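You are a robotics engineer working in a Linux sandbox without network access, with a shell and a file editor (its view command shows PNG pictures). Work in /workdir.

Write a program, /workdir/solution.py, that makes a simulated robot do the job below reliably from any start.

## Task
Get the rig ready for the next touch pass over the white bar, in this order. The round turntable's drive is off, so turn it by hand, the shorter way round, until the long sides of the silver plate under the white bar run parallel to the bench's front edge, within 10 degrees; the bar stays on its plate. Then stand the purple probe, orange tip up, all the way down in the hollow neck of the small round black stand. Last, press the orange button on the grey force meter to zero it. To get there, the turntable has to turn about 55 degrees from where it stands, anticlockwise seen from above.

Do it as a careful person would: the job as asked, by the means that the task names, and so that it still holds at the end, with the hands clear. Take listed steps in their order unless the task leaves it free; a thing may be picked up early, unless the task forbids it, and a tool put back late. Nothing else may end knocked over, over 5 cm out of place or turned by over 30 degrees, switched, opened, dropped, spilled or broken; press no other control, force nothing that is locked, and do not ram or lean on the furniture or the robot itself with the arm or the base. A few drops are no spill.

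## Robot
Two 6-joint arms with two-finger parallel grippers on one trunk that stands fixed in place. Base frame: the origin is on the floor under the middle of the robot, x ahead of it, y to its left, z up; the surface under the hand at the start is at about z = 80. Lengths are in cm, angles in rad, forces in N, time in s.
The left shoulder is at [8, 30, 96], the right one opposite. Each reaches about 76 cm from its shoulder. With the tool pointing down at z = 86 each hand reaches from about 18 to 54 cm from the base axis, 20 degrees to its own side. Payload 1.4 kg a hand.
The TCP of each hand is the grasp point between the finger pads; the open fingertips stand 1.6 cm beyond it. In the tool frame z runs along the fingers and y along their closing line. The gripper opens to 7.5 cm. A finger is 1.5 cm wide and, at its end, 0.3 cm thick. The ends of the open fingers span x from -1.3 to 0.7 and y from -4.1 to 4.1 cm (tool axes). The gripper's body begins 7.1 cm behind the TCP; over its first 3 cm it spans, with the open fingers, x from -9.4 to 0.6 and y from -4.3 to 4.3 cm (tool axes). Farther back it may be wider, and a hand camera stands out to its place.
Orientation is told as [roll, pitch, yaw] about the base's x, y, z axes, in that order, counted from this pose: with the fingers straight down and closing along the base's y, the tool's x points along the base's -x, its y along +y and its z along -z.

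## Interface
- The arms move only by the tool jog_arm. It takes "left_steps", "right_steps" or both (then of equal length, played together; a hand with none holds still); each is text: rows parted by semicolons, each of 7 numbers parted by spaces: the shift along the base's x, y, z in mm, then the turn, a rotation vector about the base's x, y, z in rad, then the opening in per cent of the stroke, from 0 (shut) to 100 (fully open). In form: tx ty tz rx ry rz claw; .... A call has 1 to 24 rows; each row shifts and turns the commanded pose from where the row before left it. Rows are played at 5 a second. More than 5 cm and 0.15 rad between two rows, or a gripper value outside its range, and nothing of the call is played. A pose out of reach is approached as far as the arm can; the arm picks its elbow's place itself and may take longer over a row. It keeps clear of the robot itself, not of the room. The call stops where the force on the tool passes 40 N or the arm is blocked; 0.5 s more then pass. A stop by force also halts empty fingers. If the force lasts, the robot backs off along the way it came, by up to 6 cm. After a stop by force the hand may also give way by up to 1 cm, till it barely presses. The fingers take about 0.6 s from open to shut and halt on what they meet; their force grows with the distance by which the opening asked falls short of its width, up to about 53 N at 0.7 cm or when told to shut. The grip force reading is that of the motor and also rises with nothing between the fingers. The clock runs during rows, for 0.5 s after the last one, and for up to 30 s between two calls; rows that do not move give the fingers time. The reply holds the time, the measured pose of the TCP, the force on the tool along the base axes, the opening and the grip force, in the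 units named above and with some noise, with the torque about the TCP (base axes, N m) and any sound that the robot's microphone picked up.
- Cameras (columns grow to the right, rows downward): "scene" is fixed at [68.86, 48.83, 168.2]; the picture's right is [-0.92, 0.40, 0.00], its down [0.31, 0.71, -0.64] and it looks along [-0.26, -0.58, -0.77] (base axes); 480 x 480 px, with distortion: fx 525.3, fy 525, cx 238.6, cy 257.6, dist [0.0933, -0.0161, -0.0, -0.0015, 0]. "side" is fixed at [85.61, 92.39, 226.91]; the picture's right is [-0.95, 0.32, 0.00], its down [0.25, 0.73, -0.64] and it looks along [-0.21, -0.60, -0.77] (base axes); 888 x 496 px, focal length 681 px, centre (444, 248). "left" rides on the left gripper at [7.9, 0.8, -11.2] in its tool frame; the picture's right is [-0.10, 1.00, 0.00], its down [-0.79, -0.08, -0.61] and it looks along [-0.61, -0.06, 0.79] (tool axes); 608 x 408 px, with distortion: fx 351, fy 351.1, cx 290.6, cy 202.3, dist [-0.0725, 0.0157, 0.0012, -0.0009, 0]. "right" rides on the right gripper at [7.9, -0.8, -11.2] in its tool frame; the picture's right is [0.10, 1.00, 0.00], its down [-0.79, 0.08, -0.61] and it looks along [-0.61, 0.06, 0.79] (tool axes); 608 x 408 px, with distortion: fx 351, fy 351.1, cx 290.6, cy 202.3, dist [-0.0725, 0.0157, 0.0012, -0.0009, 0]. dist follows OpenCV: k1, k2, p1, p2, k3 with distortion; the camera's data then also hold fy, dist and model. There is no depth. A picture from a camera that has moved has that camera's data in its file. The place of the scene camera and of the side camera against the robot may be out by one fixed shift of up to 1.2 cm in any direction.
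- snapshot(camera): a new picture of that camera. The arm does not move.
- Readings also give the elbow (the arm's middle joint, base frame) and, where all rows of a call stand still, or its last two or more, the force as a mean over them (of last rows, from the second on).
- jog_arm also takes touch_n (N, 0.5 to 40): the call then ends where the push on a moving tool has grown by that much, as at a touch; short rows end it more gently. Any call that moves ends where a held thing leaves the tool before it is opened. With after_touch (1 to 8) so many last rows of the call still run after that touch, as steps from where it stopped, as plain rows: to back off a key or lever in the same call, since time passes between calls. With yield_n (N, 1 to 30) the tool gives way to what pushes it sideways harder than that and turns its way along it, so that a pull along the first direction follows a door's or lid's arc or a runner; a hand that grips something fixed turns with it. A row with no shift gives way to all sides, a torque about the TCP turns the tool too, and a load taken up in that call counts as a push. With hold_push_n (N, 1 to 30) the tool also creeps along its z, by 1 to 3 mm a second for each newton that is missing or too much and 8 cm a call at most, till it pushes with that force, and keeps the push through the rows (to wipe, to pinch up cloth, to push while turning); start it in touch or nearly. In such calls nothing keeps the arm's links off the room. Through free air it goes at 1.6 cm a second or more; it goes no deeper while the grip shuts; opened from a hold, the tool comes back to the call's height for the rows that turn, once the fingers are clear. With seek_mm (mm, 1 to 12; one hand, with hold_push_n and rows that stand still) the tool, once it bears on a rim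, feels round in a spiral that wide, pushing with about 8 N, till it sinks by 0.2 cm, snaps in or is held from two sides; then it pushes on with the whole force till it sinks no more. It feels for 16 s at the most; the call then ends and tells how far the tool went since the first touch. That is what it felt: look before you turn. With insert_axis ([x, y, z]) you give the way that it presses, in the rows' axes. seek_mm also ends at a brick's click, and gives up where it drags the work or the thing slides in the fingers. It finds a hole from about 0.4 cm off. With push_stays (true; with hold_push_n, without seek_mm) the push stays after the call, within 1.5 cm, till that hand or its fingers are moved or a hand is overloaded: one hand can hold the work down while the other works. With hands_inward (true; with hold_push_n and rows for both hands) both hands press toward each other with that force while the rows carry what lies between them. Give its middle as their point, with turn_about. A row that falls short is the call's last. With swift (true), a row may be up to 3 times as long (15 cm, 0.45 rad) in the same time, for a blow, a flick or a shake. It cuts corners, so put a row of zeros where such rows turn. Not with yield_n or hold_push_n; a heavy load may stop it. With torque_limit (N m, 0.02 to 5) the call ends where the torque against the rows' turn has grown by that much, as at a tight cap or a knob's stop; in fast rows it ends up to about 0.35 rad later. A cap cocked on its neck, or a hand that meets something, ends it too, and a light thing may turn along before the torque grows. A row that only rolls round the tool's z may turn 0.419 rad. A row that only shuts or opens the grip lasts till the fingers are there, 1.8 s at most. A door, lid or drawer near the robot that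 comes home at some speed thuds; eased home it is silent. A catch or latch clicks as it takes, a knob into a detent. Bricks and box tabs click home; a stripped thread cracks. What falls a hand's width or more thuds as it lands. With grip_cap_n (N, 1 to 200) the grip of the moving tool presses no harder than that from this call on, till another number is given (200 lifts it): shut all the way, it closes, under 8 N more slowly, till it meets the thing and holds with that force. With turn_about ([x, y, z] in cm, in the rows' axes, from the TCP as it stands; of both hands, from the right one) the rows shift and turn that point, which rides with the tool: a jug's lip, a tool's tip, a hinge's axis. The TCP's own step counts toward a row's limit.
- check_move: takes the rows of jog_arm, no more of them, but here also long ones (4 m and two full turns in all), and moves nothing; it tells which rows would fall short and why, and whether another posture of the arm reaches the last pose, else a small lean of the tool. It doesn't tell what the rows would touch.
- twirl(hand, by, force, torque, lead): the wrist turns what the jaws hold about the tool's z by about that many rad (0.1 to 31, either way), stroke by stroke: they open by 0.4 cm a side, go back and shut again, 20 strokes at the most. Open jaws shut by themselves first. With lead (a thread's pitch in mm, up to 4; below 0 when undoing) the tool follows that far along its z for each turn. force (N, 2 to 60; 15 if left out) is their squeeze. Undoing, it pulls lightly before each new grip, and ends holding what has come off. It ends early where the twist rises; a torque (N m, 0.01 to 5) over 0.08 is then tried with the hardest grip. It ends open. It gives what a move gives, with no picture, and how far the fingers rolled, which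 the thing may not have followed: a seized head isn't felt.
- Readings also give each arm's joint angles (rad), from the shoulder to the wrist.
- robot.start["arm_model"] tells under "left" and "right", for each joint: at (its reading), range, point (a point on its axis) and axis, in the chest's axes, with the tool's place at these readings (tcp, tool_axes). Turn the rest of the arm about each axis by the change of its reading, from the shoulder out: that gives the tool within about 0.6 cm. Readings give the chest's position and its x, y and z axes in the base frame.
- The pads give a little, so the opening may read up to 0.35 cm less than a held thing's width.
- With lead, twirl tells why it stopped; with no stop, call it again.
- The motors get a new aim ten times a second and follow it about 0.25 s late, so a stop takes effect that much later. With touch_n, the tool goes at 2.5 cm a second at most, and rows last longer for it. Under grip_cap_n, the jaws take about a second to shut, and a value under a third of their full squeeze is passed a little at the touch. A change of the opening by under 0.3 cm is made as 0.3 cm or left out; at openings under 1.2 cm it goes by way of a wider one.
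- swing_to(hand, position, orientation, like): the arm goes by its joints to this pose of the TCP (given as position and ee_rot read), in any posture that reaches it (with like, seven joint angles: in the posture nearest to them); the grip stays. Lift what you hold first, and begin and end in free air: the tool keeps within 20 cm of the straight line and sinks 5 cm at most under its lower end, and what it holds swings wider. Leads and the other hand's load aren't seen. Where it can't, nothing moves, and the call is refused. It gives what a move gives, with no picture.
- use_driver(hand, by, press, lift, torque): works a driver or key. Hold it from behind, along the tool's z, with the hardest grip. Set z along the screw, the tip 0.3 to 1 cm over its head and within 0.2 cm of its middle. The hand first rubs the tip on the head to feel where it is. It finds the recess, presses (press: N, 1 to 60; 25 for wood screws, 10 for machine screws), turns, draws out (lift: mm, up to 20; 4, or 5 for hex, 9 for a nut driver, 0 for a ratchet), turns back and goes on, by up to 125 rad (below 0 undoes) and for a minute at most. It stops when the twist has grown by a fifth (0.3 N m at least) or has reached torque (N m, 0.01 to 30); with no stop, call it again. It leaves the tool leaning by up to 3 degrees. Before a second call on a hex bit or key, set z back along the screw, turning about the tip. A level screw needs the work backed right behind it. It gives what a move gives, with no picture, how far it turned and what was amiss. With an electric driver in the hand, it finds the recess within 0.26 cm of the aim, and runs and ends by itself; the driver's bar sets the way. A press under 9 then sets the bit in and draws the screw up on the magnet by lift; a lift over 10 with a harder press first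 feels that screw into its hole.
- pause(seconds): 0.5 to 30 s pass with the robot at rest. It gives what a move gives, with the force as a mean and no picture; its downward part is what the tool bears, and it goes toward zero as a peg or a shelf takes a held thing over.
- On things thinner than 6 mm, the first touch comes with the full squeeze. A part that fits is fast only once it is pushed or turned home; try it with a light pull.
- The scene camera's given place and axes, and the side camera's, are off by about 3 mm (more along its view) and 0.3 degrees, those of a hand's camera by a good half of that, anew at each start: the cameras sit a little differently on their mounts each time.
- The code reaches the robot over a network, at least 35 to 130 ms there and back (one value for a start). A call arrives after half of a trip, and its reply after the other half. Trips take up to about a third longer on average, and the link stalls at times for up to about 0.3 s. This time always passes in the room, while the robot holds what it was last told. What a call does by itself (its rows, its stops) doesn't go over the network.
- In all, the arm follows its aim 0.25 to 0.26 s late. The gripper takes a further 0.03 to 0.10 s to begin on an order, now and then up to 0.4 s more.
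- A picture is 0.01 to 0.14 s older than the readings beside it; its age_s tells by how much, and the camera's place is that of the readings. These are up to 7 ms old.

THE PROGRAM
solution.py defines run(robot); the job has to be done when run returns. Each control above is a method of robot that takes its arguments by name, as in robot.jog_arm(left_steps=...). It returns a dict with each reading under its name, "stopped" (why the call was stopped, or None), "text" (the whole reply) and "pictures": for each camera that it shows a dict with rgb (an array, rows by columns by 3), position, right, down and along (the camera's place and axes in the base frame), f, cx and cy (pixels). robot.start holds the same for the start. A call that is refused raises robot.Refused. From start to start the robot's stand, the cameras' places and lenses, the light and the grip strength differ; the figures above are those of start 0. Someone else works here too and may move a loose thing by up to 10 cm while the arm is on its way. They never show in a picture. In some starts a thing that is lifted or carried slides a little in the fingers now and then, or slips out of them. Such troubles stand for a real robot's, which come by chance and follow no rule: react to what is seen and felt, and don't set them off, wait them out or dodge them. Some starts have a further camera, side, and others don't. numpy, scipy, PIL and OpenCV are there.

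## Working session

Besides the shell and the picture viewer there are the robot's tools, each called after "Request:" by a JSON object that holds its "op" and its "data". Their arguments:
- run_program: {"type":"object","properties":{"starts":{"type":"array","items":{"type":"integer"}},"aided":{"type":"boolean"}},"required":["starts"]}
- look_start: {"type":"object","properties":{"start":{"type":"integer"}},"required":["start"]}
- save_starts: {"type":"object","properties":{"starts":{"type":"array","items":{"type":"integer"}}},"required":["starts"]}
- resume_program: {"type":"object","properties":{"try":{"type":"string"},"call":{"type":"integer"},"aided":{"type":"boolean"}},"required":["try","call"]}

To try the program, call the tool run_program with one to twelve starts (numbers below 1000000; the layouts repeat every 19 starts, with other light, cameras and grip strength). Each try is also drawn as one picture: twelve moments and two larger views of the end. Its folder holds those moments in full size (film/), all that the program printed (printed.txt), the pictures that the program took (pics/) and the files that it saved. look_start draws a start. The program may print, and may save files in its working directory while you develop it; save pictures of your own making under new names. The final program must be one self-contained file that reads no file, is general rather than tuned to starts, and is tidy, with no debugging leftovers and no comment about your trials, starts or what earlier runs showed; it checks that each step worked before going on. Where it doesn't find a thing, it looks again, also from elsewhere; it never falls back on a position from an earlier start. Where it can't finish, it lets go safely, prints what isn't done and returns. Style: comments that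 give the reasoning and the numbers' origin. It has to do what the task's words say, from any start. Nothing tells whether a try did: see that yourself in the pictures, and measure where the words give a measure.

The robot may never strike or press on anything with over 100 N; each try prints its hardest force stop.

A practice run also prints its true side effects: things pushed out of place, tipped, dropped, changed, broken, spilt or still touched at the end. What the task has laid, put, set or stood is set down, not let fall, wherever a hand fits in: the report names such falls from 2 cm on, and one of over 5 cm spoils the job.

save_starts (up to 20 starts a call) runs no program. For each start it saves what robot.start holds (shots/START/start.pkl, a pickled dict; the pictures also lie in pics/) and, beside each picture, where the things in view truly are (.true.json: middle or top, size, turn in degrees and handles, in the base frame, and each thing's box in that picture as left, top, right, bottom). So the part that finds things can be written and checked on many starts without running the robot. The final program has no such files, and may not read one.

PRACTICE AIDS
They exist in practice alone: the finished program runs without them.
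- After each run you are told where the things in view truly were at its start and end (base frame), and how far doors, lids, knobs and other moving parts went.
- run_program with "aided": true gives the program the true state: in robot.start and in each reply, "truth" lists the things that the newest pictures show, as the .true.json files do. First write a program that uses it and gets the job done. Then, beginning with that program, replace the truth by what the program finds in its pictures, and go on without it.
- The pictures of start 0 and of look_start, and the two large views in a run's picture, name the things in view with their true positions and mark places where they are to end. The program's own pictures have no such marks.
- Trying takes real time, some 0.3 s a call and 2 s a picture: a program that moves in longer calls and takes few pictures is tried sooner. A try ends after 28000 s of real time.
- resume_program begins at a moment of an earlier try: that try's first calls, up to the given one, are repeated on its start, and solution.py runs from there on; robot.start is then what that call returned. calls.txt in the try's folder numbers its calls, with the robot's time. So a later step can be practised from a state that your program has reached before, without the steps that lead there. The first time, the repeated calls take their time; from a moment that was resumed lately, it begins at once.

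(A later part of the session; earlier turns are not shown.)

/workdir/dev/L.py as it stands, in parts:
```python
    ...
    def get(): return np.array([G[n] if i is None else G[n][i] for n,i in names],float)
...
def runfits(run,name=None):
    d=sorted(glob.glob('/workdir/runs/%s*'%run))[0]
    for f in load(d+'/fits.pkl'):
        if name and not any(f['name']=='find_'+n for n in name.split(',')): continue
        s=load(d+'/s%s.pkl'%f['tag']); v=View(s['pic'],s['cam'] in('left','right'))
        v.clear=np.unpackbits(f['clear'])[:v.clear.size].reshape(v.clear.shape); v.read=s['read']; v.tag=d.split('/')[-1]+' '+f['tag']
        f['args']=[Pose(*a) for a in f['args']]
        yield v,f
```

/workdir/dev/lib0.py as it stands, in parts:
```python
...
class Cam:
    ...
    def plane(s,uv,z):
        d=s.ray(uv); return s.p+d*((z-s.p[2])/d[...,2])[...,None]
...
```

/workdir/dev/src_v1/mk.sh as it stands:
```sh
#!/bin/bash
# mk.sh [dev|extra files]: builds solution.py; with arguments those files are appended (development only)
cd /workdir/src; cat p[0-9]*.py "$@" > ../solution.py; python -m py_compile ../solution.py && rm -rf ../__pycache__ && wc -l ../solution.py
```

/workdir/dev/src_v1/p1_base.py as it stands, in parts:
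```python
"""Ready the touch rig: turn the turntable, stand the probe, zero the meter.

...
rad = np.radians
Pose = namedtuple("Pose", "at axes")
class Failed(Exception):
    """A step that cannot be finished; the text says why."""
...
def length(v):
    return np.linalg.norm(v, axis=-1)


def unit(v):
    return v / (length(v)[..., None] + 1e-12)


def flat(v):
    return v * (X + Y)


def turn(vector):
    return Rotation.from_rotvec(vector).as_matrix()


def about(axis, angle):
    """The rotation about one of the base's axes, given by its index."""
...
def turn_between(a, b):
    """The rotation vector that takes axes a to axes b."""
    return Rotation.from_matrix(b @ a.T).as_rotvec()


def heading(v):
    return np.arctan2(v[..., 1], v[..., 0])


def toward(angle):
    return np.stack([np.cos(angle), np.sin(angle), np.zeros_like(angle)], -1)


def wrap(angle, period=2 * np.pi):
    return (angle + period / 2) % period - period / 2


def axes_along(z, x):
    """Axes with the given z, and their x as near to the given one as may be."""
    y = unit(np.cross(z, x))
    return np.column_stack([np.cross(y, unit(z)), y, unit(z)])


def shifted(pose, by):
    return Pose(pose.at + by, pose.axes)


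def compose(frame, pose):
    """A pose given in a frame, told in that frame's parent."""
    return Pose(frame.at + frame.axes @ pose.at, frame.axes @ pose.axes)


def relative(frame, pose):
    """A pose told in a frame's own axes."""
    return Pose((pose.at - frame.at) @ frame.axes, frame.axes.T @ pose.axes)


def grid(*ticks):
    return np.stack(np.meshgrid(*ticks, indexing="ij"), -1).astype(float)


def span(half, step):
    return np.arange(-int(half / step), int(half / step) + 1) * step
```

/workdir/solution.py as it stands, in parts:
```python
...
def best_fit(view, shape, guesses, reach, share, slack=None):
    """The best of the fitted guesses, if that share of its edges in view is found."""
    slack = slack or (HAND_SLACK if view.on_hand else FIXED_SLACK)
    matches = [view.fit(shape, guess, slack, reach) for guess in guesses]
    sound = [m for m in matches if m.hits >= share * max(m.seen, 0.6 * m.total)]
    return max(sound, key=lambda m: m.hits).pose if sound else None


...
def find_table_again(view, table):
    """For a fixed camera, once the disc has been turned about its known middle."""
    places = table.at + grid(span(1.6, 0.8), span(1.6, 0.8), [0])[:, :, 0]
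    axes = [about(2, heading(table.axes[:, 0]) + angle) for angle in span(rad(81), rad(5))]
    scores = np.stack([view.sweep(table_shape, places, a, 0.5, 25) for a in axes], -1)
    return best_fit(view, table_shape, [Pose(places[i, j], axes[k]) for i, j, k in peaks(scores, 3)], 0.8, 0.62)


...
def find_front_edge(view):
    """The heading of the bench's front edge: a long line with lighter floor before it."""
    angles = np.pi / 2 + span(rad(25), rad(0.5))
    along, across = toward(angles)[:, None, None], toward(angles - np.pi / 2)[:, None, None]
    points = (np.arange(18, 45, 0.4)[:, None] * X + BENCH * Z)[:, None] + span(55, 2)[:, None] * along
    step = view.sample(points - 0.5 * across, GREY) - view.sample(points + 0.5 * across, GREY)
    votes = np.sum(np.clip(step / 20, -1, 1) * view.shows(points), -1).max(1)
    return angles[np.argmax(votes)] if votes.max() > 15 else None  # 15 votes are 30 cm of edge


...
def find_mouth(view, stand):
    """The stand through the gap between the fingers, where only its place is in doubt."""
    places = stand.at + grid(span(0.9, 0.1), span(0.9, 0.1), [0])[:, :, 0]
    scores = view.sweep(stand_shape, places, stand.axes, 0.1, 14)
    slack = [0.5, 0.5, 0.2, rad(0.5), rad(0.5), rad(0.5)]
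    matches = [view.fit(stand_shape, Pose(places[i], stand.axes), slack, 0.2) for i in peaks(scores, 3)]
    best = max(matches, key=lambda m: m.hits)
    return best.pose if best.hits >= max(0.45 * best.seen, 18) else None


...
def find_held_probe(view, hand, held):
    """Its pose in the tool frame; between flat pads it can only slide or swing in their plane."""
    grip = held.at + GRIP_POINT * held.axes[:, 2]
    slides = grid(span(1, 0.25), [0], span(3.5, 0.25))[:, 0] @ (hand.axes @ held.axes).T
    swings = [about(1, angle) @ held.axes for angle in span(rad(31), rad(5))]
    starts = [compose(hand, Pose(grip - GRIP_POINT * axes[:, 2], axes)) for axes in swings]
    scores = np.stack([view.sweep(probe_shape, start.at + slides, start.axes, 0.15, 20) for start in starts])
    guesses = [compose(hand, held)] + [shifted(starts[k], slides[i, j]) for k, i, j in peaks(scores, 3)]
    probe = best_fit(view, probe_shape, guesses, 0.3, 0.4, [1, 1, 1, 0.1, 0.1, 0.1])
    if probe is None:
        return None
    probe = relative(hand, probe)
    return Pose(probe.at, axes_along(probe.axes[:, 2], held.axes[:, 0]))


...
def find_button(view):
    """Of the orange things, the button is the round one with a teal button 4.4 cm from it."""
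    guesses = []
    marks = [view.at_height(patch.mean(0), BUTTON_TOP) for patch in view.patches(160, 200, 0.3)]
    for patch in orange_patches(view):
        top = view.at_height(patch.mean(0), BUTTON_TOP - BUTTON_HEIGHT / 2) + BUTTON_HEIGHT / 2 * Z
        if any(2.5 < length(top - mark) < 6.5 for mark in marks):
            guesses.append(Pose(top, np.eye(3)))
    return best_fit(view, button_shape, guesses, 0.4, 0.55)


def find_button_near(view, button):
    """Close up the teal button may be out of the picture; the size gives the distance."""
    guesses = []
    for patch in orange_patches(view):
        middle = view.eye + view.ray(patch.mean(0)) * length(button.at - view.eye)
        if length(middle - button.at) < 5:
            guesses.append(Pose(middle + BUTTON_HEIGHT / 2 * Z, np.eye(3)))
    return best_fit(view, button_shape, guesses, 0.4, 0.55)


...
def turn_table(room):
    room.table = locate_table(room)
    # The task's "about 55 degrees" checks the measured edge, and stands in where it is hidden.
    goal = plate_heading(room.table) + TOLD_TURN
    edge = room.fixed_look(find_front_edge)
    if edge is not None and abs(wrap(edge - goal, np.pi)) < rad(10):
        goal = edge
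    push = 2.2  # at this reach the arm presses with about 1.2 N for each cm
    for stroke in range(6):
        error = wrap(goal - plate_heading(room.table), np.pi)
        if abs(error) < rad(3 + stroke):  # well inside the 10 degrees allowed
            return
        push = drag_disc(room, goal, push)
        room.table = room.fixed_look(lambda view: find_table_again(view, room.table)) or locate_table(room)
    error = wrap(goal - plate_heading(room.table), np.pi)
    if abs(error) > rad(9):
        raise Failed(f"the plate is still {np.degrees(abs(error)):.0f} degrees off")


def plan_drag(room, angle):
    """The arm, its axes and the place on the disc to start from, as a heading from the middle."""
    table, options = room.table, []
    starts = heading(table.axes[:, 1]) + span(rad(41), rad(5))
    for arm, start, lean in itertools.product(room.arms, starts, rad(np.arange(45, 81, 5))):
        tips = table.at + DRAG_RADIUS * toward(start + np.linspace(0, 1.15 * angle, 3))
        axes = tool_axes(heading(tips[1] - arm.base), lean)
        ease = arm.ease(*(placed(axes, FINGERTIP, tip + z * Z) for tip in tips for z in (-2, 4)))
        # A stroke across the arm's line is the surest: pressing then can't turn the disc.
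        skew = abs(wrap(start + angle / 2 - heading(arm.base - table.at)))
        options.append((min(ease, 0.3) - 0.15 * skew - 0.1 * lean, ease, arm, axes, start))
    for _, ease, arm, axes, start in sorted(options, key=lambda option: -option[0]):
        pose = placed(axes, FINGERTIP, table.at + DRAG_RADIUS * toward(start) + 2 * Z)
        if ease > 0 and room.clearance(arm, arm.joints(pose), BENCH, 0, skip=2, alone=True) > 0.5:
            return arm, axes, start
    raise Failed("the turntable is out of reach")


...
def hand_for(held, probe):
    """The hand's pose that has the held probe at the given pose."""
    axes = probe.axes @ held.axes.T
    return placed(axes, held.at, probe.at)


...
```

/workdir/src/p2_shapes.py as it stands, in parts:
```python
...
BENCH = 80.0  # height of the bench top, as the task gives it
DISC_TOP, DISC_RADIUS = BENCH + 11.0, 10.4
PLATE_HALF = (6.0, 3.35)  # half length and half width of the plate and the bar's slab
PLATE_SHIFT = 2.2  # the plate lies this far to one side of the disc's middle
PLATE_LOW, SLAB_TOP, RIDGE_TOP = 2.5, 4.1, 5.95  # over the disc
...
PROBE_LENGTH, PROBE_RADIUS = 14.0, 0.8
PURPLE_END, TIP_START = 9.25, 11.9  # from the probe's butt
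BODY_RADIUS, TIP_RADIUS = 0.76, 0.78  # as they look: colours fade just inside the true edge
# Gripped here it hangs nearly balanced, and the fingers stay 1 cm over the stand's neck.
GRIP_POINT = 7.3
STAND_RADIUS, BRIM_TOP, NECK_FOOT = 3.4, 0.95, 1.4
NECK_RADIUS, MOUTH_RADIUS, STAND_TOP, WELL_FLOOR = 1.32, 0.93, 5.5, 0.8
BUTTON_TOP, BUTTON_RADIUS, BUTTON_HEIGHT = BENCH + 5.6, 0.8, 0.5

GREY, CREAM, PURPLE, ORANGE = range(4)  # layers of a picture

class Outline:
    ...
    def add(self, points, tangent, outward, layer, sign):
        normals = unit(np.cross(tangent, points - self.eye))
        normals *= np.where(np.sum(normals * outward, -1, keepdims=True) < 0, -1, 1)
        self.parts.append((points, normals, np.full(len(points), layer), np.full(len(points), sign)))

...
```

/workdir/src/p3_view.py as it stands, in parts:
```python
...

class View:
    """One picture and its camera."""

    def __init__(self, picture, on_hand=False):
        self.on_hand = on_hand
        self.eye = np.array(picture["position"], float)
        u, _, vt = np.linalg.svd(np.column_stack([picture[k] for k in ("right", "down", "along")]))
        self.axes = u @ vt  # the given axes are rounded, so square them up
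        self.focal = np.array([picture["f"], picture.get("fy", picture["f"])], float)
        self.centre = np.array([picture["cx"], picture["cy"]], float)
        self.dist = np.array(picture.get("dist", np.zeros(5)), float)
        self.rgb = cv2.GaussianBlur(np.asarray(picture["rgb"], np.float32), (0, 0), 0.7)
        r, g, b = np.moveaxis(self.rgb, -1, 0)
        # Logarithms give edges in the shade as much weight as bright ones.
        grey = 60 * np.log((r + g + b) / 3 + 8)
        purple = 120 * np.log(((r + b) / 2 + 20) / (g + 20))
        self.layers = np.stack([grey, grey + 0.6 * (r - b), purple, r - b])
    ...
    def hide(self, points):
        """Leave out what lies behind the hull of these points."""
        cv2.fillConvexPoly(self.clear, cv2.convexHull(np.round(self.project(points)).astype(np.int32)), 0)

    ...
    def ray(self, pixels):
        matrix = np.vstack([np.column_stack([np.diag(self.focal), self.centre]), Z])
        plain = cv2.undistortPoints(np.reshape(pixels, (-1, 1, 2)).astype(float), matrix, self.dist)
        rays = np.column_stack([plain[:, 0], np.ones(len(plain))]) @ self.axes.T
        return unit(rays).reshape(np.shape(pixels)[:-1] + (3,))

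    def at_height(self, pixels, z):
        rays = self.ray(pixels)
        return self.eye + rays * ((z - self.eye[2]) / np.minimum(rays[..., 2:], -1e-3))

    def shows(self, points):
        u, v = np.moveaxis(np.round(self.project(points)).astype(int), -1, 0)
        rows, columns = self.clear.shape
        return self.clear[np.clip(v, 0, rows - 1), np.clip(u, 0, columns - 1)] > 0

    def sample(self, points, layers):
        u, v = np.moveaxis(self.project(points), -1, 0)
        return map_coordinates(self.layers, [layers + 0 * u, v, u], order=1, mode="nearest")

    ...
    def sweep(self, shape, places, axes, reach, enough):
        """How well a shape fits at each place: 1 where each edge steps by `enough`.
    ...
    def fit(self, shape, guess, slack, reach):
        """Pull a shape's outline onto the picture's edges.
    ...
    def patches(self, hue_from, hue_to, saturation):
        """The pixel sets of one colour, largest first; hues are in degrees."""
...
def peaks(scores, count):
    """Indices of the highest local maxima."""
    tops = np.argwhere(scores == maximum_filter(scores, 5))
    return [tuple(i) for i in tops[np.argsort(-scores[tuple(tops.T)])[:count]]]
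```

View /workdir/v/a.png

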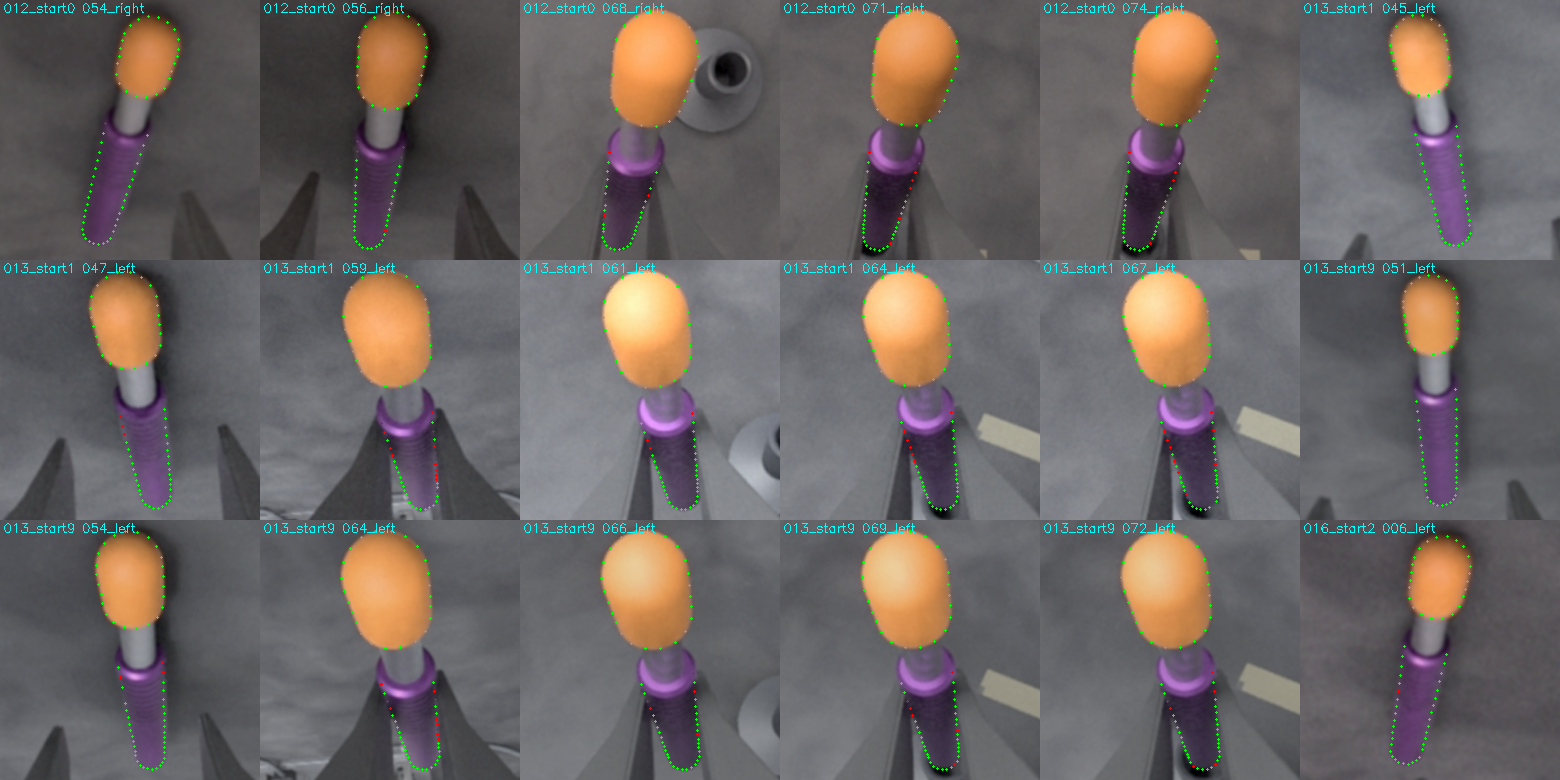

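```bash
cd /workdir; sed -i 's/^BODY_RADIUS, TIP_RADIUS = 0.76, 0.78 /BODY_RADIUS, TIP_RADIUS = 0.71, 0.77 /; s/^PURPLE_END, TIP_START = 9.25, 11.9 /PURPLE_END, TIP_START = 9.25, 11.95 /; s/BENCH + 5.6, 0.8, 0.5/BENCH + 5.6, 0.85, 0.5/' src/p2_shapes.py
cat > src/p4_find.py <<'E'
# ---------------------------------------------------------------- finding things
# Each finder gives a pose, or None where too little of the outline is there.

HAND_SLACK = [1.5, 1.5, 1.5, rad(4), rad(4), rad(4)]  # a hand camera is 2 to 6 degrees off
FIXED_SLACK = [1.5, 1.5, 0.5, rad(0.3), rad(0.3), rad(10)]  # a fixed one only 0.3 degrees


def best_fit(view, shape, guesses, reach, share, slack=None):
    """The best of the fitted guesses, if that share of its edges in view is found."""
    slack = slack or (HAND_SLACK if view.on_hand else FIXED_SLACK)
    matches = [view.fit(shape, guess, slack, reach) for guess in guesses]
    sound = [m for m in matches if m.hits >= share * max(m.seen, 0.6 * m.total)]
    return max(sound, key=lambda m: m.hits).pose if sound else None


def likely_poses(view, shape, places, axes, count, reach, enough):
    """The few places of a grid where the shape fits best, as guesses to fit from."""
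    scores = view.sweep(shape, places, axes, reach, enough)
    return [Pose(places[i], axes) for i in peaks(scores, count)]


def heights(view):
    """A hand camera's tilt error makes things seem up to 3 cm high or low."""
    return span(3, 1.5) if view.on_hand else np.zeros(1)


def find_table(view):
    guesses = []
    angles = np.arange(0, 2 * np.pi, rad(10))
    for height in DISC_TOP + heights(view):
        slabs = grid(np.arange(45, 100), np.arange(-45, 45), [height])[:, :, 0]
        # The bar's slab is white, so try only the bright places.
        grey = view.sample(slabs + SLAB_TOP * Z, GREY) * view.shows(slabs + SLAB_TOP * Z)
        bright = (maximum_filter(grey, 3) > grey.max() - 25) & (grey > 0)
        scores = np.zeros(bright.shape + angles.shape)
        for i, angle in enumerate(angles):
            axes = about(2, angle)
            middles = slabs[bright] + PLATE_SHIFT * axes[:, 1]
            scores[bright, i] = view.sweep(table_shape, middles, axes, 0.6, 25)
        guesses += [Pose(slabs[i, j] + PLATE_SHIFT * toward(angles[k] + np.pi / 2), about(2, angles[k]))
                    for i, j, k in peaks(scores, 6)]
    return best_fit(view, table_shape, guesses, 1.0, 0.62)


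def find_turned_table(view, table):
    """For a fixed camera, once the disc has been turned about its known middle."""
    places = table.at + grid(span(1.6, 0.8), span(1.6, 0.8), [0])[:, :, 0]
    axes = [about(2, heading(table.axes[:, 0]) + angle) for angle in span(rad(81), rad(5))]
    scores = np.stack([view.sweep(table_shape, places, a, 0.5, 25) for a in axes], -1)
    guesses = [Pose(places[i, j], axes[k]) for i, j, k in peaks(scores, 3)]
    return best_fit(view, table_shape, guesses, 0.8, 0.62)


def find_table_near(view, table):
    """For a hand camera: 10 degrees of error shift the table by 8 cm, but hardly turn it."""
    across = axes_along(table.at - view.eye, Z)
    places = table.at + grid(span(8, 0.5), span(8, 0.5), span(3, 1.5)) @ across.T
    return best_fit(view, table_shape, likely_poses(view, table_shape, places, table.axes, 5, 0.3, 25), 1.0, 0.62)


def find_front_edge(view):
    """The heading of the bench's front edge: a long line with lighter floor before it."""
    angles = np.pi / 2 + span(rad(25), rad(0.5))
    along, across = toward(angles)[:, None, None], toward(angles - np.pi / 2)[:, None, None]
    points = (np.arange(18, 45, 0.4)[:, None] * X + BENCH * Z)[:, None] + span(55, 2)[:, None] * along
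    step = view.sample(points - 0.5 * across, GREY) - view.sample(points + 0.5 * across, GREY)
    votes = np.sum(np.clip(step / 20, -1, 1) * view.shows(points), -1).max(1)
    return angles[np.argmax(votes)] if votes.max() > 15 else None  # 15 votes are 30 cm of edge


def find_stand(view):
    guesses = []
    for height in BENCH + heights(view):
        places = grid(np.arange(25, 75, 0.35), np.arange(-55, 55, 0.35), [height])[:, :, 0]
        # A hand is only asked about what lies within half a metre of it.
        tried = view.shows(places + STAND_TOP * Z) & (length(places - view.eye) < (50 if view.on_hand else np.inf))
        scores = np.zeros(tried.shape)
        scores[tried] = view.sweep(stand_shape, places[tried], np.eye(3), 0.22, 14)
        guesses += [Pose(places[i], np.eye(3)) for i in peaks(scores, 3 if view.on_hand else 6)]
    # From afar the outline has fewer points, and chance alone finds half of them.
    return best_fit(view, stand_shape, guesses, 0.5, 0.5 if view.on_hand else 0.68)


def find_mouth(view, stand):
    """The stand through the gap between the fingers, where only its place is in doubt."""
    places = stand.at + grid(span(1.0, 0.1), span(1.0, 0.1), [0])[:, :, 0]
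    slack = [0.5, 0.5, 0.2, rad(0.5), rad(0.5), rad(0.5)]
    matches = [view.fit(stand_shape, guess, slack, 0.2)
               for guess in likely_poses(view, stand_shape, places, stand.axes, 3, 0.1, 14)]
    best = max(matches, key=lambda m: m.hits)
    return best.pose if best.hits >= max(0.45 * best.seen, 18) else None


def orange_patches(view):
    return view.patches(8, 40, 0.5)


def find_lying_probe(view):
    """A purple patch and an orange one, a probe's length apart, give the guesses."""
    guesses = []
    for level in BENCH + PROBE_RADIUS + heights(view):
        tips = [view.at_height(patch.mean(0), level) for patch in orange_patches(view)]
        for patch in view.patches(255, 325, 0.3)[:3]:
            body = view.at_height(patch, level).mean(0)
            for tip in tips:
                if 4 < length(tip - body) < 14:
                    along = unit(tip - body)
                    guesses.append(Pose(tip - along * (PROBE_LENGTH + TIP_START) / 2, axes_along(along, Z)))
    return best_fit(view, probe_shape, guesses, 0.8, 0.55)


def find_held_probe(view, hand, held):
    """Its pose in the tool frame; between flat pads it can only slide or swing in their plane."""
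    slack = [1, 1, 1, 0.1, 0.1, 0.1]
    probe = best_fit(view, probe_shape, [compose(hand, held)], 0.3, 0.75, slack)
    if probe is None:
        grip = held.at + length(held.at) * held.axes[:, 2]
        slides = grid(span(1, 0.25), [0], span(3.5, 0.25))[:, 0] @ (hand.axes @ held.axes).T
        guesses = []
        for angle in span(rad(41), rad(5)):
            axes = about(1, angle) @ held.axes
            start = compose(hand, Pose(grip - length(held.at) * axes[:, 2], axes))
            # Seen end-on the outline shrinks to a ring, which any orange blob would fit.
            if abs(unit(view.eye - start.at) @ start.axes[:, 2]) < np.cos(rad(8)):
                guesses += likely_poses(view, probe_shape, start.at + slides, start.axes, 1, 0.15, 20)
        probe = best_fit(view, probe_shape, guesses, 0.3, 0.55, slack)
    if probe is None:
        return None
    probe = relative(hand, probe)
    return Pose(probe.at, axes_along(probe.axes[:, 2], held.axes[:, 0]))


def find_seated_probe(view, stand):
    """The probe upright on the floor of the neck; the stand is sought within 3 cm of its last place."""
    places = stand.at + grid(span(3, 0.25), span(3, 0.25), [0])[:, :, 0]
    # The probe hides the mouth and part of the foot, so half of the outline will do.
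    stand = best_fit(view, stand_shape, likely_poses(view, stand_shape, places, stand.axes, 3, 0.22, 14), 0.5, 0.45)
    if stand is None:
        return None
    places = stand.at + grid(span(0.3, 0.3), span(0.3, 0.3), np.arange(WELL_FLOOR, STAND_TOP, 0.3)) @ stand.axes.T
    guesses = likely_poses(view, seated_probe_shape, places, stand.axes, 2, 0.2, 20)
    probe = best_fit(view, seated_probe_shape, guesses, 0.4, 0.55, [0.3, 0.3, 1.5, rad(3), rad(3), rad(3)])
    return probe if probe and relative(stand, probe).at[2] < WELL_FLOOR + 1.0 else None


def find_button(view):
    """Of the orange things, the button is the round one with a teal button 4.4 cm from it."""
    guesses = []
    marks = [view.at_height(patch.mean(0), BUTTON_TOP) for patch in view.patches(160, 200, 0.3)]
    for patch, height in itertools.product(orange_patches(view), BUTTON_TOP + heights(view)):
        if any(2.5 < length(view.at_height(patch.mean(0), BUTTON_TOP) - mark) < 6.5 for mark in marks):
            middle = view.at_height(patch.mean(0), height - BUTTON_HEIGHT / 2)
            guesses.append(Pose(middle + BUTTON_HEIGHT / 2 * Z, np.eye(3)))
    return best_fit(view, button_shape, guesses, 0.4, 0.55)


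def find_button_near(view, button):
    """Close up the teal button may be out of the picture; the size gives the distance."""
    guesses = []
    for patch in orange_patches(view):
        middle = view.eye + view.ray(patch.mean(0)) * length(button.at - view.eye)
        if length(middle - button.at) < 8:  # 10 degrees of error at the wrist
            guesses.append(Pose(middle + BUTTON_HEIGHT / 2 * Z, np.eye(3)))
    return best_fit(view, button_shape, guesses, 0.4, 0.7)


E
cat > src/p5_arm.py <<'E'
# ---------------------------------------------------------------- the arms
# Link sizes and joint ranges are those of robot.start["arm_model"].

UPPER_ARM, FOREARM, WRIST_LINK = 26.4, np.array([-6, 0, 24.5]), 7.4
WRIST_TO_TCP = np.array([4.4, 0, 16.625])
ELBOW_CRANK = np.arctan2(-FOREARM[0], FOREARM[2])
# The elbow is kept 0.15 rad short of straight, where the arm goes slack.
JOINT_LOW = np.array([-2.58, -1.535, ELBOW_CRANK + 0.15, -1.535, -1.535, -2.059])
JOINT_HIGH = np.array([2.58, 2.059, 3.054, 1.535, 1.535, 2.059])
DOWN = np.diag([-1.0, 1.0, -1.0])  # tool axes with the fingers straight down
FINGERTIP = np.array([0.65, 0, 1.6])  # the corner that is lowest when the hand leans
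CAMERA = np.array([7.9, 0, -11.2])
STROKE = 7.5


class Slipped(Failed):
    """The probe has left the fingers."""


def tool_axes(bearing, lean):
    """Fingers leaning from straight down toward a bearing, the camera behind them."""
    return about(2, bearing) @ about(1, -lean) @ DOWN


def placed(axes, point, at):
    """The hand pose that puts a point of the tool frame at a place."""
    return Pose(at - axes @ point, axes)


def inverse(base, pose):
    """The joint angles for a hand pose; one beyond reach gives a straight elbow."""
    wrist = pose.at - pose.axes @ WRIST_TO_TCP - base
    swing = heading(wrist)
    axes = about(2, -swing) @ pose.axes
    yaw = np.arcsin(np.clip(axes[1, 2], -1, 1))
    pitch = np.arctan2(axes[0, 2], axes[2, 2]) % (2 * np.pi)
    roll = heading((about(1, pitch) @ about(0, -yaw)).T @ axes[:, 0])
    out = length(flat(wrist)) - 2 - WRIST_LINK * np.sin(pitch)
    up = wrist[2] - WRIST_LINK * np.cos(pitch)
    fore = length(FOREARM)
    bend = np.arccos(np.clip((out ** 2 + up ** 2 - UPPER_ARM ** 2 - fore ** 2) / (2 * UPPER_ARM * fore), -1, 1))
    shoulder = np.arctan2(out, up) - np.arctan2(fore * np.sin(bend), UPPER_ARM + fore * np.cos(bend))
    elbow = bend + ELBOW_CRANK
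    return np.array([swing, shoulder, elbow, pitch - shoulder - elbow, yaw, roll])


def forward(base, joints):
    """The hand's pose, and the places of the shoulder, the elbow and the wrist's two hinges."""
    axes = about(2, joints[0])
    points = [base + axes @ (2 * X)]
    for angle, part in zip(joints[1:4], (UPPER_ARM * Z, FOREARM, WRIST_LINK * Z)):
        axes = axes @ about(1, angle)
        points.append(points[-1] + axes @ part)
    axes = axes @ about(0, -joints[4]) @ about(2, joints[5])
    return Pose(points[-1] + axes @ WRIST_TO_TCP, axes), np.array(points)


class Arm:
    """One arm, with its poses corrected for what the wrist's three joints read wrong.

    Moves are sent as steps from the measured pose, so the sag is carried along.
    """

    def __init__(self, link, name):
        self.link, self.name = link, name
        self.side = 1 if name == "left" else -1
        self.told_base = self.base = np.array([6, 30 * self.side, 96.0])
        self.home = inverse(self.base, link.hands[name])
        self.offsets = np.zeros(6)  # true joint angles less the readings
        self.excess = np.zeros(3)  # what was sent in vain against something that the hand touches
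        self.claw = 100
        self.held = None  # the probe's pose in the tool frame

    @property
    def pose(self):
        return self.pose_at(inverse(self.told_base, self.link.hands[self.name]) + self.offsets)

    @property
    def width(self):
        return self.link.widths[self.name]

    def joints(self, pose):
        return inverse(self.base, pose)

    def pose_at(self, joints):
        return forward(self.base, joints)[0]

    def learn(self, thing, level):
        """Correct the wrist so that the `level` axes of a thing just seen come out horizontal.

        Returns the thing's pose as it then appears.
        """
        before = self.pose
        joints = self.joints(before)
        hinges = [turn_between(before.axes, self.pose_at(joints + 0.01 * e).axes) / 0.01 for e in np.eye(6)[3:]]
        directions = thing.axes.T[level]
        slope = np.cross(directions, Z) @ np.transpose(hinges)
        # The 0.05 weighs a degree of error in the picture against 4.5 degrees in the joints.
        self.offsets[3:] -= slope.T @ np.linalg.solve(slope @ slope.T + 0.05 * np.eye(len(level)), directions[:, 2])
        # In the start pose the fingertips lie within millimetres of their reading, however they lean.
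        told, turned = (forward(self.told_base, self.home + offsets)[0] for offsets in (0, self.offsets))
        self.base = self.told_base + told.at - turned.at
        return compose(self.pose, relative(before, thing))

    def ease(self, *poses):
        """The least distance in rad of any joint from its limit, over these poses."""
        joints = np.array([self.joints(pose) for pose in poses]) - self.offsets
        return np.minimum(joints - JOINT_LOW, JOINT_HIGH - joints).min()

    def spheres(self, joints, opening=None):
        """Balls (x, y, z, radius) that enclose the arm; the two fingertips come first."""
        pose, (_, elbow, pitch, yaw) = forward(self.base, joints)
        half = (self.width if opening is None else opening) / 2
        fingers = ((-0.2, half + 0.2, 0.9, 1.0), (-2.0, half + 0.3, -3.5, 2.6),
                   (-2.0, half / 2 + 1.5, -8.5, 3.4), (-7.0, half / 2 + 1.5, -8.5, 3.4))
        balls = [(x, side * y, z, radius) for x, y, z, radius in fingers for side in (1, -1)]
        balls += [(-4.4, 0, -13, 4), (3.5, 0, -12, 1.8), (*CAMERA, 2.4)]  # motor, camera arm, camera
        if self.held is not None:
            balls += [(*(self.held.at + s * self.held.axes[:, 2]), PROBE_RADIUS) for s in np.linspace(0.8, 13.2, 6)]
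        balls = np.array(balls)
        balls[:, :3] = pose.at + balls[:, :3] @ pose.axes.T
        links = np.vstack([np.linspace(elbow, pitch, 5), yaw])
        return np.vstack([balls, np.column_stack([links, np.full(len(links), 4.2)])])

    def play(self, steps):
        """Send rows of shift and turn. Tells whether all of them were played."""
        rows = [" ".join(f"{v:.4f}" for v in (*10 * step[:3], *step[3:], self.claw)) for step in steps]
        stopped = self.link.jog(self.name, rows)
        if self.held is not None and ("left the tool" in (stopped or "") or self.width < 0.7):
            self.held = None
            raise Slipped("the probe slipped out of the fingers")
        if stopped:
            self.excess = np.zeros(3)  # after a stop the command starts anew from the measured pose
        return not stopped

    def glide(self, way, speed=3.5):
        """Follow way(0) to way(1) at up to `speed` cm a row. The arm is springy, so ease in and out."""
        for count in range(1, 25):
            k = np.arange(count + 1) / count
            told = [forward(self.told_base, self.joints(way(s)) - self.offsets)[0] for s in k * k * (3 - 2 * k)]
            steps = np.array([(*(b.at - a.at), *turn_between(a.axes, b.axes)) for a, b in zip(told, told[1:])])
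            jerks = np.diff(steps[:, :3], axis=0, prepend=0, append=0)
            if length(steps[:, :3]).max() < speed and length(steps[:, 3:]).max() < 0.14 and length(jerks).max() < 1:
                return self.play(steps)
        return self.glide(lambda s: way(s / 2), speed) and self.glide(lambda s: way((1 + s) / 2), speed)

    def line(self, goal):
        start = self.pose
        spin = turn_between(start.axes, goal.axes)
        return self.glide(lambda s: Pose(start.at + s * (goal.at - start.at), turn(s * spin) @ start.axes), 2.0)

    def shift(self, by):
        return self.line(shifted(self.pose, by))

    def settle(self, goal, tolerance, tries):
        """Go to a pose and send what friction left undone, till the reading agrees."""
        for _ in range(tries):
            now = self.pose
            aligned = length(turn_between(now.axes, goal.axes)) < 0.02
            if aligned and length(goal.at - now.at) < tolerance:
                break
            if not self.line(Pose(goal.at, now.axes if aligned else goal.axes)):
                raise Failed(f"the {self.name} arm was stopped on its way")

    def lower(self, goal, push, beyond, step, exact=np.inf):
        """Sink to the pose where a touch is due, and up to `beyond` past it. Tells whether it touched.

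        The force readings are mostly friction, so a touch is told from the hand
        falling behind its orders; it ends `push` cm behind. Every step also sends
        the sideways error, since a pressed arm creeps outward, and the hand barely
        sinks while that error is over `exact`.
        """
        for _ in range(60):
            before = self.pose.at
            gap = before[2] - goal.at[2]
            # Friction alone can swallow 1.1 cm where the joints turn back.
            if -self.excess[2] > (push if gap < 0.8 else max(push, 1.4)):
                return True
            aside = flat(goal.at - before)
            sink = step if length(aside) < exact else step / 4
            if gap < -beyond or not self.shift(aside - sink * Z):
                break
            moved = self.pose.at - before
            self.excess = self.excess + aside - sink * Z - moved if -moved[2] < 0.6 * sink else np.zeros(3)
        return False

    def relax(self, share=1.0):
        """Take back that share of the push."""
        back, self.excess = -share * self.excess, (1 - share) * self.excess
        if length(back) > 0.05:
            self.shift(back)

    def rise(self, height):
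        """Go straight up; friction swallows part of it, so by the reading."""
        top = self.pose.at[2] + height
        self.relax()
        for _ in range(3):
            missing = top - self.pose.at[2]
            if missing > 0.2 * height:
                self.shift(missing * Z)

    def grip(self, opening):
        """Open to so many cm; 0 shuts with full force."""
        self.claw = 100 * opening / STROKE
        self.play(np.zeros((4, 6)))


E
cat > src/p6_room.py <<'E'
# ---------------------------------------------------------------- looking and getting about

HANDS = ("left", "right")


class Link:
    """The robot and its newest readings."""

    def __init__(self, robot):
        self.robot = robot
        self.clicks = 0
        self.note(robot.start)
        self.pictures = dict(robot.start["pictures"])  # good until an arm moves
        self.fixed = [name for name in ("scene", "side") if name in self.pictures]
        self.mounts = {name: relative(self.hands[name], camera_pose(self.picture(name))) for name in HANDS}

    def note(self, reading):
        self.hands = {name: Pose(np.array(reading[name + "_position"], float),
                                 Rotation.from_euler("xyz", reading[name + "_ee_rot"]).as_matrix() @ DOWN)
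                      for name in HANDS}
        self.widths = {name: reading[name + "_width"] for name in HANDS}
        self.clicks += "click" in str(reading.get("heard", ""))

    def jog(self, hand, rows):
        reading = self.robot.jog_arm(**{hand + "_steps": ";".join(rows)})
        self.note(reading)
        self.pictures = {}
        return reading["stopped"]

    def picture(self, camera):
        if camera not in self.pictures:
            self.pictures[camera] = self.robot.snapshot(camera=camera)["pictures"][camera]
        return self.pictures[camera]

    def hand_picture(self, name):
        """The arm may have crept since its last reading; the camera's place tells where to."""
        self.hands[name] = hand_for(self.mounts[name], camera_pose(self.picture(name)))
        return self.picture(name)


class Room:
    """Where things were last seen, and ways for the arms between them."""

    def __init__(self, robot):
        self.link = Link(robot)
        self.arms = [Arm(self.link, name) for name in HANDS]
        self.parked = set()
        self.table = self.stand = None
        self.probe_stands = False

    def other(self, arm):
        return self.arms[1 - self.arms.index(arm)]

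    def hand_view(self, arm):
        """The hand's picture, less what its fingers and the probe in them hide."""
        picture = self.link.hand_picture(arm.name)
        hand = arm.pose
        view = View(picture, compose(hand, self.link.mounts[arm.name]), on_hand=True)
        hulls = [grid([-9.4, 1.2], [-5.5, 5.5], [-6.7, -9.5]).reshape(-1, 3)]
        half = arm.width / 2 + 0.1  # the pads give, so the opening reads small
        # A finger's corners, as (x, z, thickness), from the tip to the root.
        corners = ((0.75, 1.7, 0.3), (-1.3, 1.7, 0.3), (0.75, -4.5, 2.2), (0.75, -7.1, 2.4), (-9.4, -7.1, 2.4))
        for side in (1, -1):
            hulls.append(np.array([(x, side * (half + y), z) for x, z, thick in corners for y in (0, thick)]))
        if arm.held is not None:
            arm.held = find_held_probe(view, hand, arm.held) or arm.held
            ring = (PROBE_RADIUS + 0.05) * toward(rad(np.arange(0, 360, 20)))
            hulls.append(arm.held.at + np.vstack([ring, ring + PROBE_LENGTH * Z]) @ arm.held.axes.T)
        for points in hulls:
            view.hide(hand.at + points @ hand.axes.T)
        return view

    def hand_look(self, arm, finder, level=UPRIGHT):
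        """Find a thing with the hand's camera and correct the wrist by its tilt.

        A fit leans toward its guess, so a large correction is followed by a second fit.
        """
        for _ in range(3):
            found = finder(self.hand_view(arm))
            if found is None:
                return None
            tilt = length(found.axes[2, level])
            found = arm.learn(found, level)
            if tilt < rad(2):
                break
        return found

    def fixed_look(self, finder):
        for camera in self.link.fixed:
            picture = self.link.picture(camera)
            found = finder(View(picture, camera_pose(picture), on_hand=False))
            if found is not None:
                return found
        return None

    def locate(self, name, finder, spots, distance, level=UPRIGHT):
        """Ask the fixed cameras, again with the arms drawn back, then look with a free hand."""
        found = self.fixed_look(finder)
        free = [arm for arm in self.arms if arm.held is None]
        if found is None and not self.parked.issuperset(free):
            for arm in free:
                self.park(arm)
            found = self.fixed_look(finder)
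        for spot in spots:
            for arm in sorted(free, key=lambda arm: length(spot - arm.base)):
                if found is None and self.face(arm, spot, distance):
                    found = self.hand_look(arm, finder, level)
                    break
        if found is None:
            raise Failed(f"the {name} was not found")
        return found

    def face(self, arm, spot, distance):
        """Go to the steepest pose that has the spot in the free part of the hand's picture, if any."""
        sight = unit(np.array([-0.38, 0, 0.93]))  # in the tool frame, just past the fingertips
        for lean in rad(np.arange(10, 61, 5)):
            pose = placed(tool_axes(heading(spot - arm.base), lean), CAMERA + distance * sight, spot)
            # Until the wrist is corrected, the hand may be 3 cm from where it reads.
            if arm.ease(pose) > 0.1 and self.clearance(arm, arm.joints(pose)) > 3:
                self.travel(arm, pose)
                return True
        return False

    def clearance(self, arm, joints, floor=BENCH + STAND_TOP, opening=None, skip=0, alone=False):
        """The arm's least distance from things, leaving out its first `skip` balls.

        On the way about, the floor is as high as the stand, which may have been moved.
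        """
        balls = arm.spheres(joints, opening)[skip:]
        at, radii = balls[:, :3], balls[:, 3]
        gaps = [at[:, 2] - floor]

        def obstacle(sideways, top):
            gaps.append(np.hypot(np.maximum(sideways, 0), np.maximum(at[:, 2] - top, 0)))

        def post(middle, radius, top):
            obstacle(length(flat(at - middle)) - radius, top)

        if self.table is None:
            obstacle(58 - at[:, 0], DISC_TOP + RIDGE_TOP)  # the back of the bench is still unknown
        else:
            post(self.table.at, DISC_RADIUS, DISC_TOP)
            post(self.table.at - PLATE_SHIFT * self.table.axes[:, 1], np.hypot(*PLATE_HALF), DISC_TOP + RIDGE_TOP)
            # The meter and the controller flank the turntable; their knobs stand 8.5 cm high.
            offset = at - self.table.at
            obstacle(np.hypot(np.maximum(-21 - offset[:, 0], 0), np.maximum(20 - abs(offset[:, 1]), 0)), BENCH + 8.5)
        if self.stand is not None:
            post(self.stand.at, STAND_RADIUS, BENCH + BRIM_TOP)
            post(self.stand.at, NECK_RADIUS, BENCH + (WELL_FLOOR + PROBE_LENGTH if self.probe_stands else STAND_TOP))
        if not alone:
            other = self.other(arm)
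            others = other.spheres(other.joints(other.pose))
            gaps.append(np.min(length(at[:, None] - others[:, :3]) - others[:, 3], 1))
        return np.min(np.array(gaps) - radii)

    def travel(self, arm, goal):
        """Go to a pose, the other arm out of the way."""
        if self.other(arm).held is None:
            self.park(self.other(arm))
        self.parked.discard(arm)
        self.swing(arm, goal)

    def park(self, arm):
        """Up and out beside the shoulder, clear of the bench and of the other arm."""
        if arm not in self.parked:
            self.swing(arm, Pose(np.array([34, 43 * arm.side, 98.0]), tool_axes(rad(25) * arm.side, rad(15))))
            self.parked.add(arm)

    def swing(self, arm, goal):
        """Go by the joints, raising the shoulder at both ends as far as the room needs."""
        arm.relax()
        first, last = arm.joints(arm.pose), arm.joints(goal)
        needed = min(2.5, self.clearance(arm, first) - 0.3, self.clearance(arm, last) - 0.3)
        for lift in (0, 0.1, 0.2, 0.35, 0.5, 0.7):
            raised = lift * np.eye(6)[1]
            stops = [first, first - raised, last - raised, last] if lift else [first, last]
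            legs = list(zip(stops, stops[1:]))
            # 0.04 rad are under 3 cm at the fingertips.
            checks = np.vstack([np.linspace(a, b, int(np.abs(b - a).max() / 0.04) + 2) for a, b in legs])
            if all(self.clearance(arm, joints) >= needed for joints in checks):
                if not all(arm.glide(lambda s: arm.pose_at(a + s * (b - a))) for a, b in legs):
                    raise Failed(f"the {arm.name} arm was stopped on its way")
                return
        raise Failed(f"there is no clear way for the {arm.name} arm")


E
cat > src/p7_turn.py <<'E'
# ---------------------------------------------------------------- step 1: the turntable
# Posts and wires stand right under the disc, so the rim is not pinched. Shut fingers
# drag the bare half of the disc instead, and never come near the plate or the bar.

TOLD_TURN = rad(55)
DRAG_RADIUS = 7.6  # 2.8 cm inside the rim
BARE_HALF = rad(55)  # so far round from the bare half's middle, the plate's corners are 3 cm away


def plate_heading(table):
    return heading(table.axes[:, 0])


def turn_left(room, goal):
    """What the disc still has to turn, the shorter way round."""
    return wrap(goal - plate_heading(room.table), np.pi)


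def locate_table(room):
    spots = [np.array([75, y, DISC_TOP + 2]) for y in (0, 20, -20)]  # across the back of the bench
    return room.locate("turntable", find_table, spots, 36)


def turn_table(room):
    room.table = locate_table(room)
    room.stand = room.fixed_look(find_stand)  # if in view, to keep the arm off it
    # The task's "about 55 degrees" checks the measured edge, and stands in where it is hidden.
    goal = plate_heading(room.table) + TOLD_TURN
    edge = room.fixed_look(find_front_edge)
    if edge is not None and abs(wrap(edge - goal, np.pi)) < rad(10):
        goal = edge
    for stroke in range(6):
        if abs(turn_left(room, goal)) < rad(3 + stroke):  # well inside the 10 degrees allowed
            return
        drag_disc(room, goal)
        room.table = room.fixed_look(lambda view: find_turned_table(view, room.table)) or locate_table(room)
    if abs(turn_left(room, goal)) > rad(9):
        raise Failed(f"the plate is still {np.degrees(abs(turn_left(room, goal))):.0f} degrees off")


def on_disc(table, axes, phase, height=0):
    """The hand's pose with its fingertip over the drag circle, at that heading from the middle."""
    return placed(axes, FINGERTIP, table.at + DRAG_RADIUS * toward(phase) + height * Z)


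def plan_drag(room, table, angle, arms):
    """The arm, its axes and the phase at which to touch the disc."""
    options = []
    starts = heading(table.axes[:, 1]) + span(BARE_HALF - rad(14), rad(5))
    # The disc trails the fingertip by a sixth of the way and some 10 degrees of play.
    way = 1.2 * angle + np.copysign(rad(10), angle)
    for arm, start, lean in itertools.product(arms, starts, rad(np.arange(45, 81, 5))):
        phases = start + np.linspace(0, way, 3)
        axes = tool_axes(heading(table.at + DRAG_RADIUS * toward(phases[1]) - arm.base), lean)
        eases = [arm.ease(*(on_disc(table, axes, phase, height) for height in (-1, 4))) for phase in phases]
        # A stroke across the arm's line is the surest: pressing then can't turn the disc.
        skew = abs(wrap(phases[1] - heading(arm.base - table.at)))
        if min(eases[:2]) > 0.08:  # a stroke that reaches half way is still of use
            options.append((min(*eases, 0.3) - 0.15 * skew - 0.1 * lean, arm, axes, start))
    for _, arm, axes, start in sorted(options, key=lambda option: -option[0]):
        if room.clearance(arm, arm.joints(on_disc(table, axes, start, 2)), BENCH, 0, skip=2, alone=True) > 0.5:
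            return arm, axes, start
    raise Failed("the turntable is out of reach")


def drag_disc(room, goal):
    """One touch of the disc: drag it as far toward the goal as that touch allows."""
    table = room.table
    arm, _, _ = plan_drag(room, table, turn_left(room, goal), room.arms)
    for distance in (32, 38):
        if room.face(arm, table.at + 2 * Z, distance):
            seen = room.hand_look(arm, lambda view: find_table_near(view, table))
            if seen is not None:
                table = Pose(seen.at, table.axes)
                break
    _, axes, start = plan_drag(room, table, turn_left(room, goal), [arm])
    room.travel(arm, on_disc(table, axes, start, 7))
    arm.grip(0)
    arm.settle(on_disc(table, axes, start, 3), 0.6, 2)
    # So far out the arm gives 1.2 N a cm; the disc needs 2 N, and at 4 cm the arm counts as blocked.
    touching = arm.lower(on_disc(table, axes, start), 2.2, 3.0, 0.6)
    level = arm.pose.at[2]
    for _ in range(8 if touching else 0):
        angle = np.clip(turn_left(room, goal), -rad(30), rad(30))
        tip = arm.pose.at + arm.pose.axes @ FINGERTIP - table.at
        if (abs(angle) < rad(2) or arm.ease(on_disc(table, axes, heading(tip) + angle)) < 0.05
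                or abs(wrap(heading(tip) - heading(room.table.axes[:, 1]))) > BARE_HALF
                or abs(length(flat(tip)) - DRAG_RADIUS) > 1.8 or arm.pose.at[2] < level - 1.2):
            break
        played = arm.glide(lambda s: on_disc(table, axes, heading(tip) + s * angle), 0.6)
        seen = room.fixed_look(lambda view: find_turned_table(view, room.table))
        if seen is None or not played:
            break
        room.table = seen
    arm.rise(3)
    arm.shift(4 * Z - 3 * unit(flat(axes[:, 2])))


E
cat > src/p8_probe.py <<'E'
# ---------------------------------------------------------------- step 2: the probe
# The probe is taken from its tip's side with the fingers leaning some 35 degrees.
# Held upright, the hand then leans down to it and the camera looks along it from
# above, so one picture holds both the butt and the stand's mouth.

OPENING = 4.0  # 1.2 cm of room on either side of the probe
# Drawn back by these (tool axes), the hand sees all of what it is about to touch.
HOVER, CLOSE = np.array([2.5, 0, -10.5]), np.array([0.8, 0, -3.4])
EASY = 0.04  # rad that a plan leaves to every joint's limit
Grasp = namedtuple("Grasp", "arm held lay")  # lay: where to put it down for a better grip, or None


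def bench_spots(room):
    """Places on the free strip of the bench in front of the instruments, the middle ones first."""
    return [flat(room.table.at) + np.array([-34, y, BENCH]) for y in (11, -11, 0, 22, -22, 36, -36)]


def lays(room):
    """Poses in which the probe could be laid down, well away from the stand."""
    spots = [spot for spot in bench_spots(room)[:5] if length(flat(spot - room.stand.at)) > 14]
    return [Pose(spot + PROBE_RADIUS * Z - PROBE_LENGTH / 2 * along, axes_along(along, -Z))
            for spot in spots for along in toward(rad(np.arange(0, 360, 30)))]


def held_pose(lean, sense=1, grip=GRIP_POINT):
    """The probe in the tool frame when it and the fingertips both rest on the bench."""
    along = sense * np.array([np.cos(lean), 0, -np.sin(lean)])
    down = np.array([np.sin(lean), 0, np.cos(lean)])
    return Pose(FINGERTIP - PROBE_RADIUS * down - grip * along, axes_along(along, down))


def grip_pose(held, probe):
    """The hand's pose that takes a lying probe so; like that of a held one, its x points down."""
    return hand_for(held, Pose(probe.at, axes_along(probe.axes[:, 2], -Z)))


def over_mouth(stand, held, bearing, height):
    """The hand's pose with the probe on the stand's axis and its butt so far over the mouth."""
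    return hand_for(held, Pose(stand.at + (STAND_TOP + height) * Z, axes_along(Z, toward(bearing))))


def backed(pose, by):
    return shifted(pose, pose.axes @ by)


def pick_ease(room, arm, held, probe):
    """How comfortably the arm reaches a lying probe with that grip; below 0 it can't."""
    pose = grip_pose(held, probe)
    ease = arm.ease(pose, backed(pose, HOVER), shifted(pose, 8 * Z))
    if ease > 0 and room.clearance(arm, arm.joints(pose), -np.inf, OPENING, alone=True) < 0:
        return -0.01
    return ease


def plan_insertion(room, arm, held):
    """The best (ease, bearing of the hand, pose to see the whole stand from)."""
    options = []
    for bearing, side in itertools.product(rad(np.arange(-180, 180, 10)), (1, -1)):
        low, high = (over_mouth(room.stand, held, bearing, z) for z in (WELL_FLOOR - STAND_TOP, 4))
        # 4 cm back and 6 cm aside, the stand shows beside the probe and the fingers.
        lookout = shifted(high, -4 * toward(bearing) + 6 * side * toward(bearing + np.pi / 2))
        options.append((arm.ease(low, high, lookout), bearing, lookout, low))
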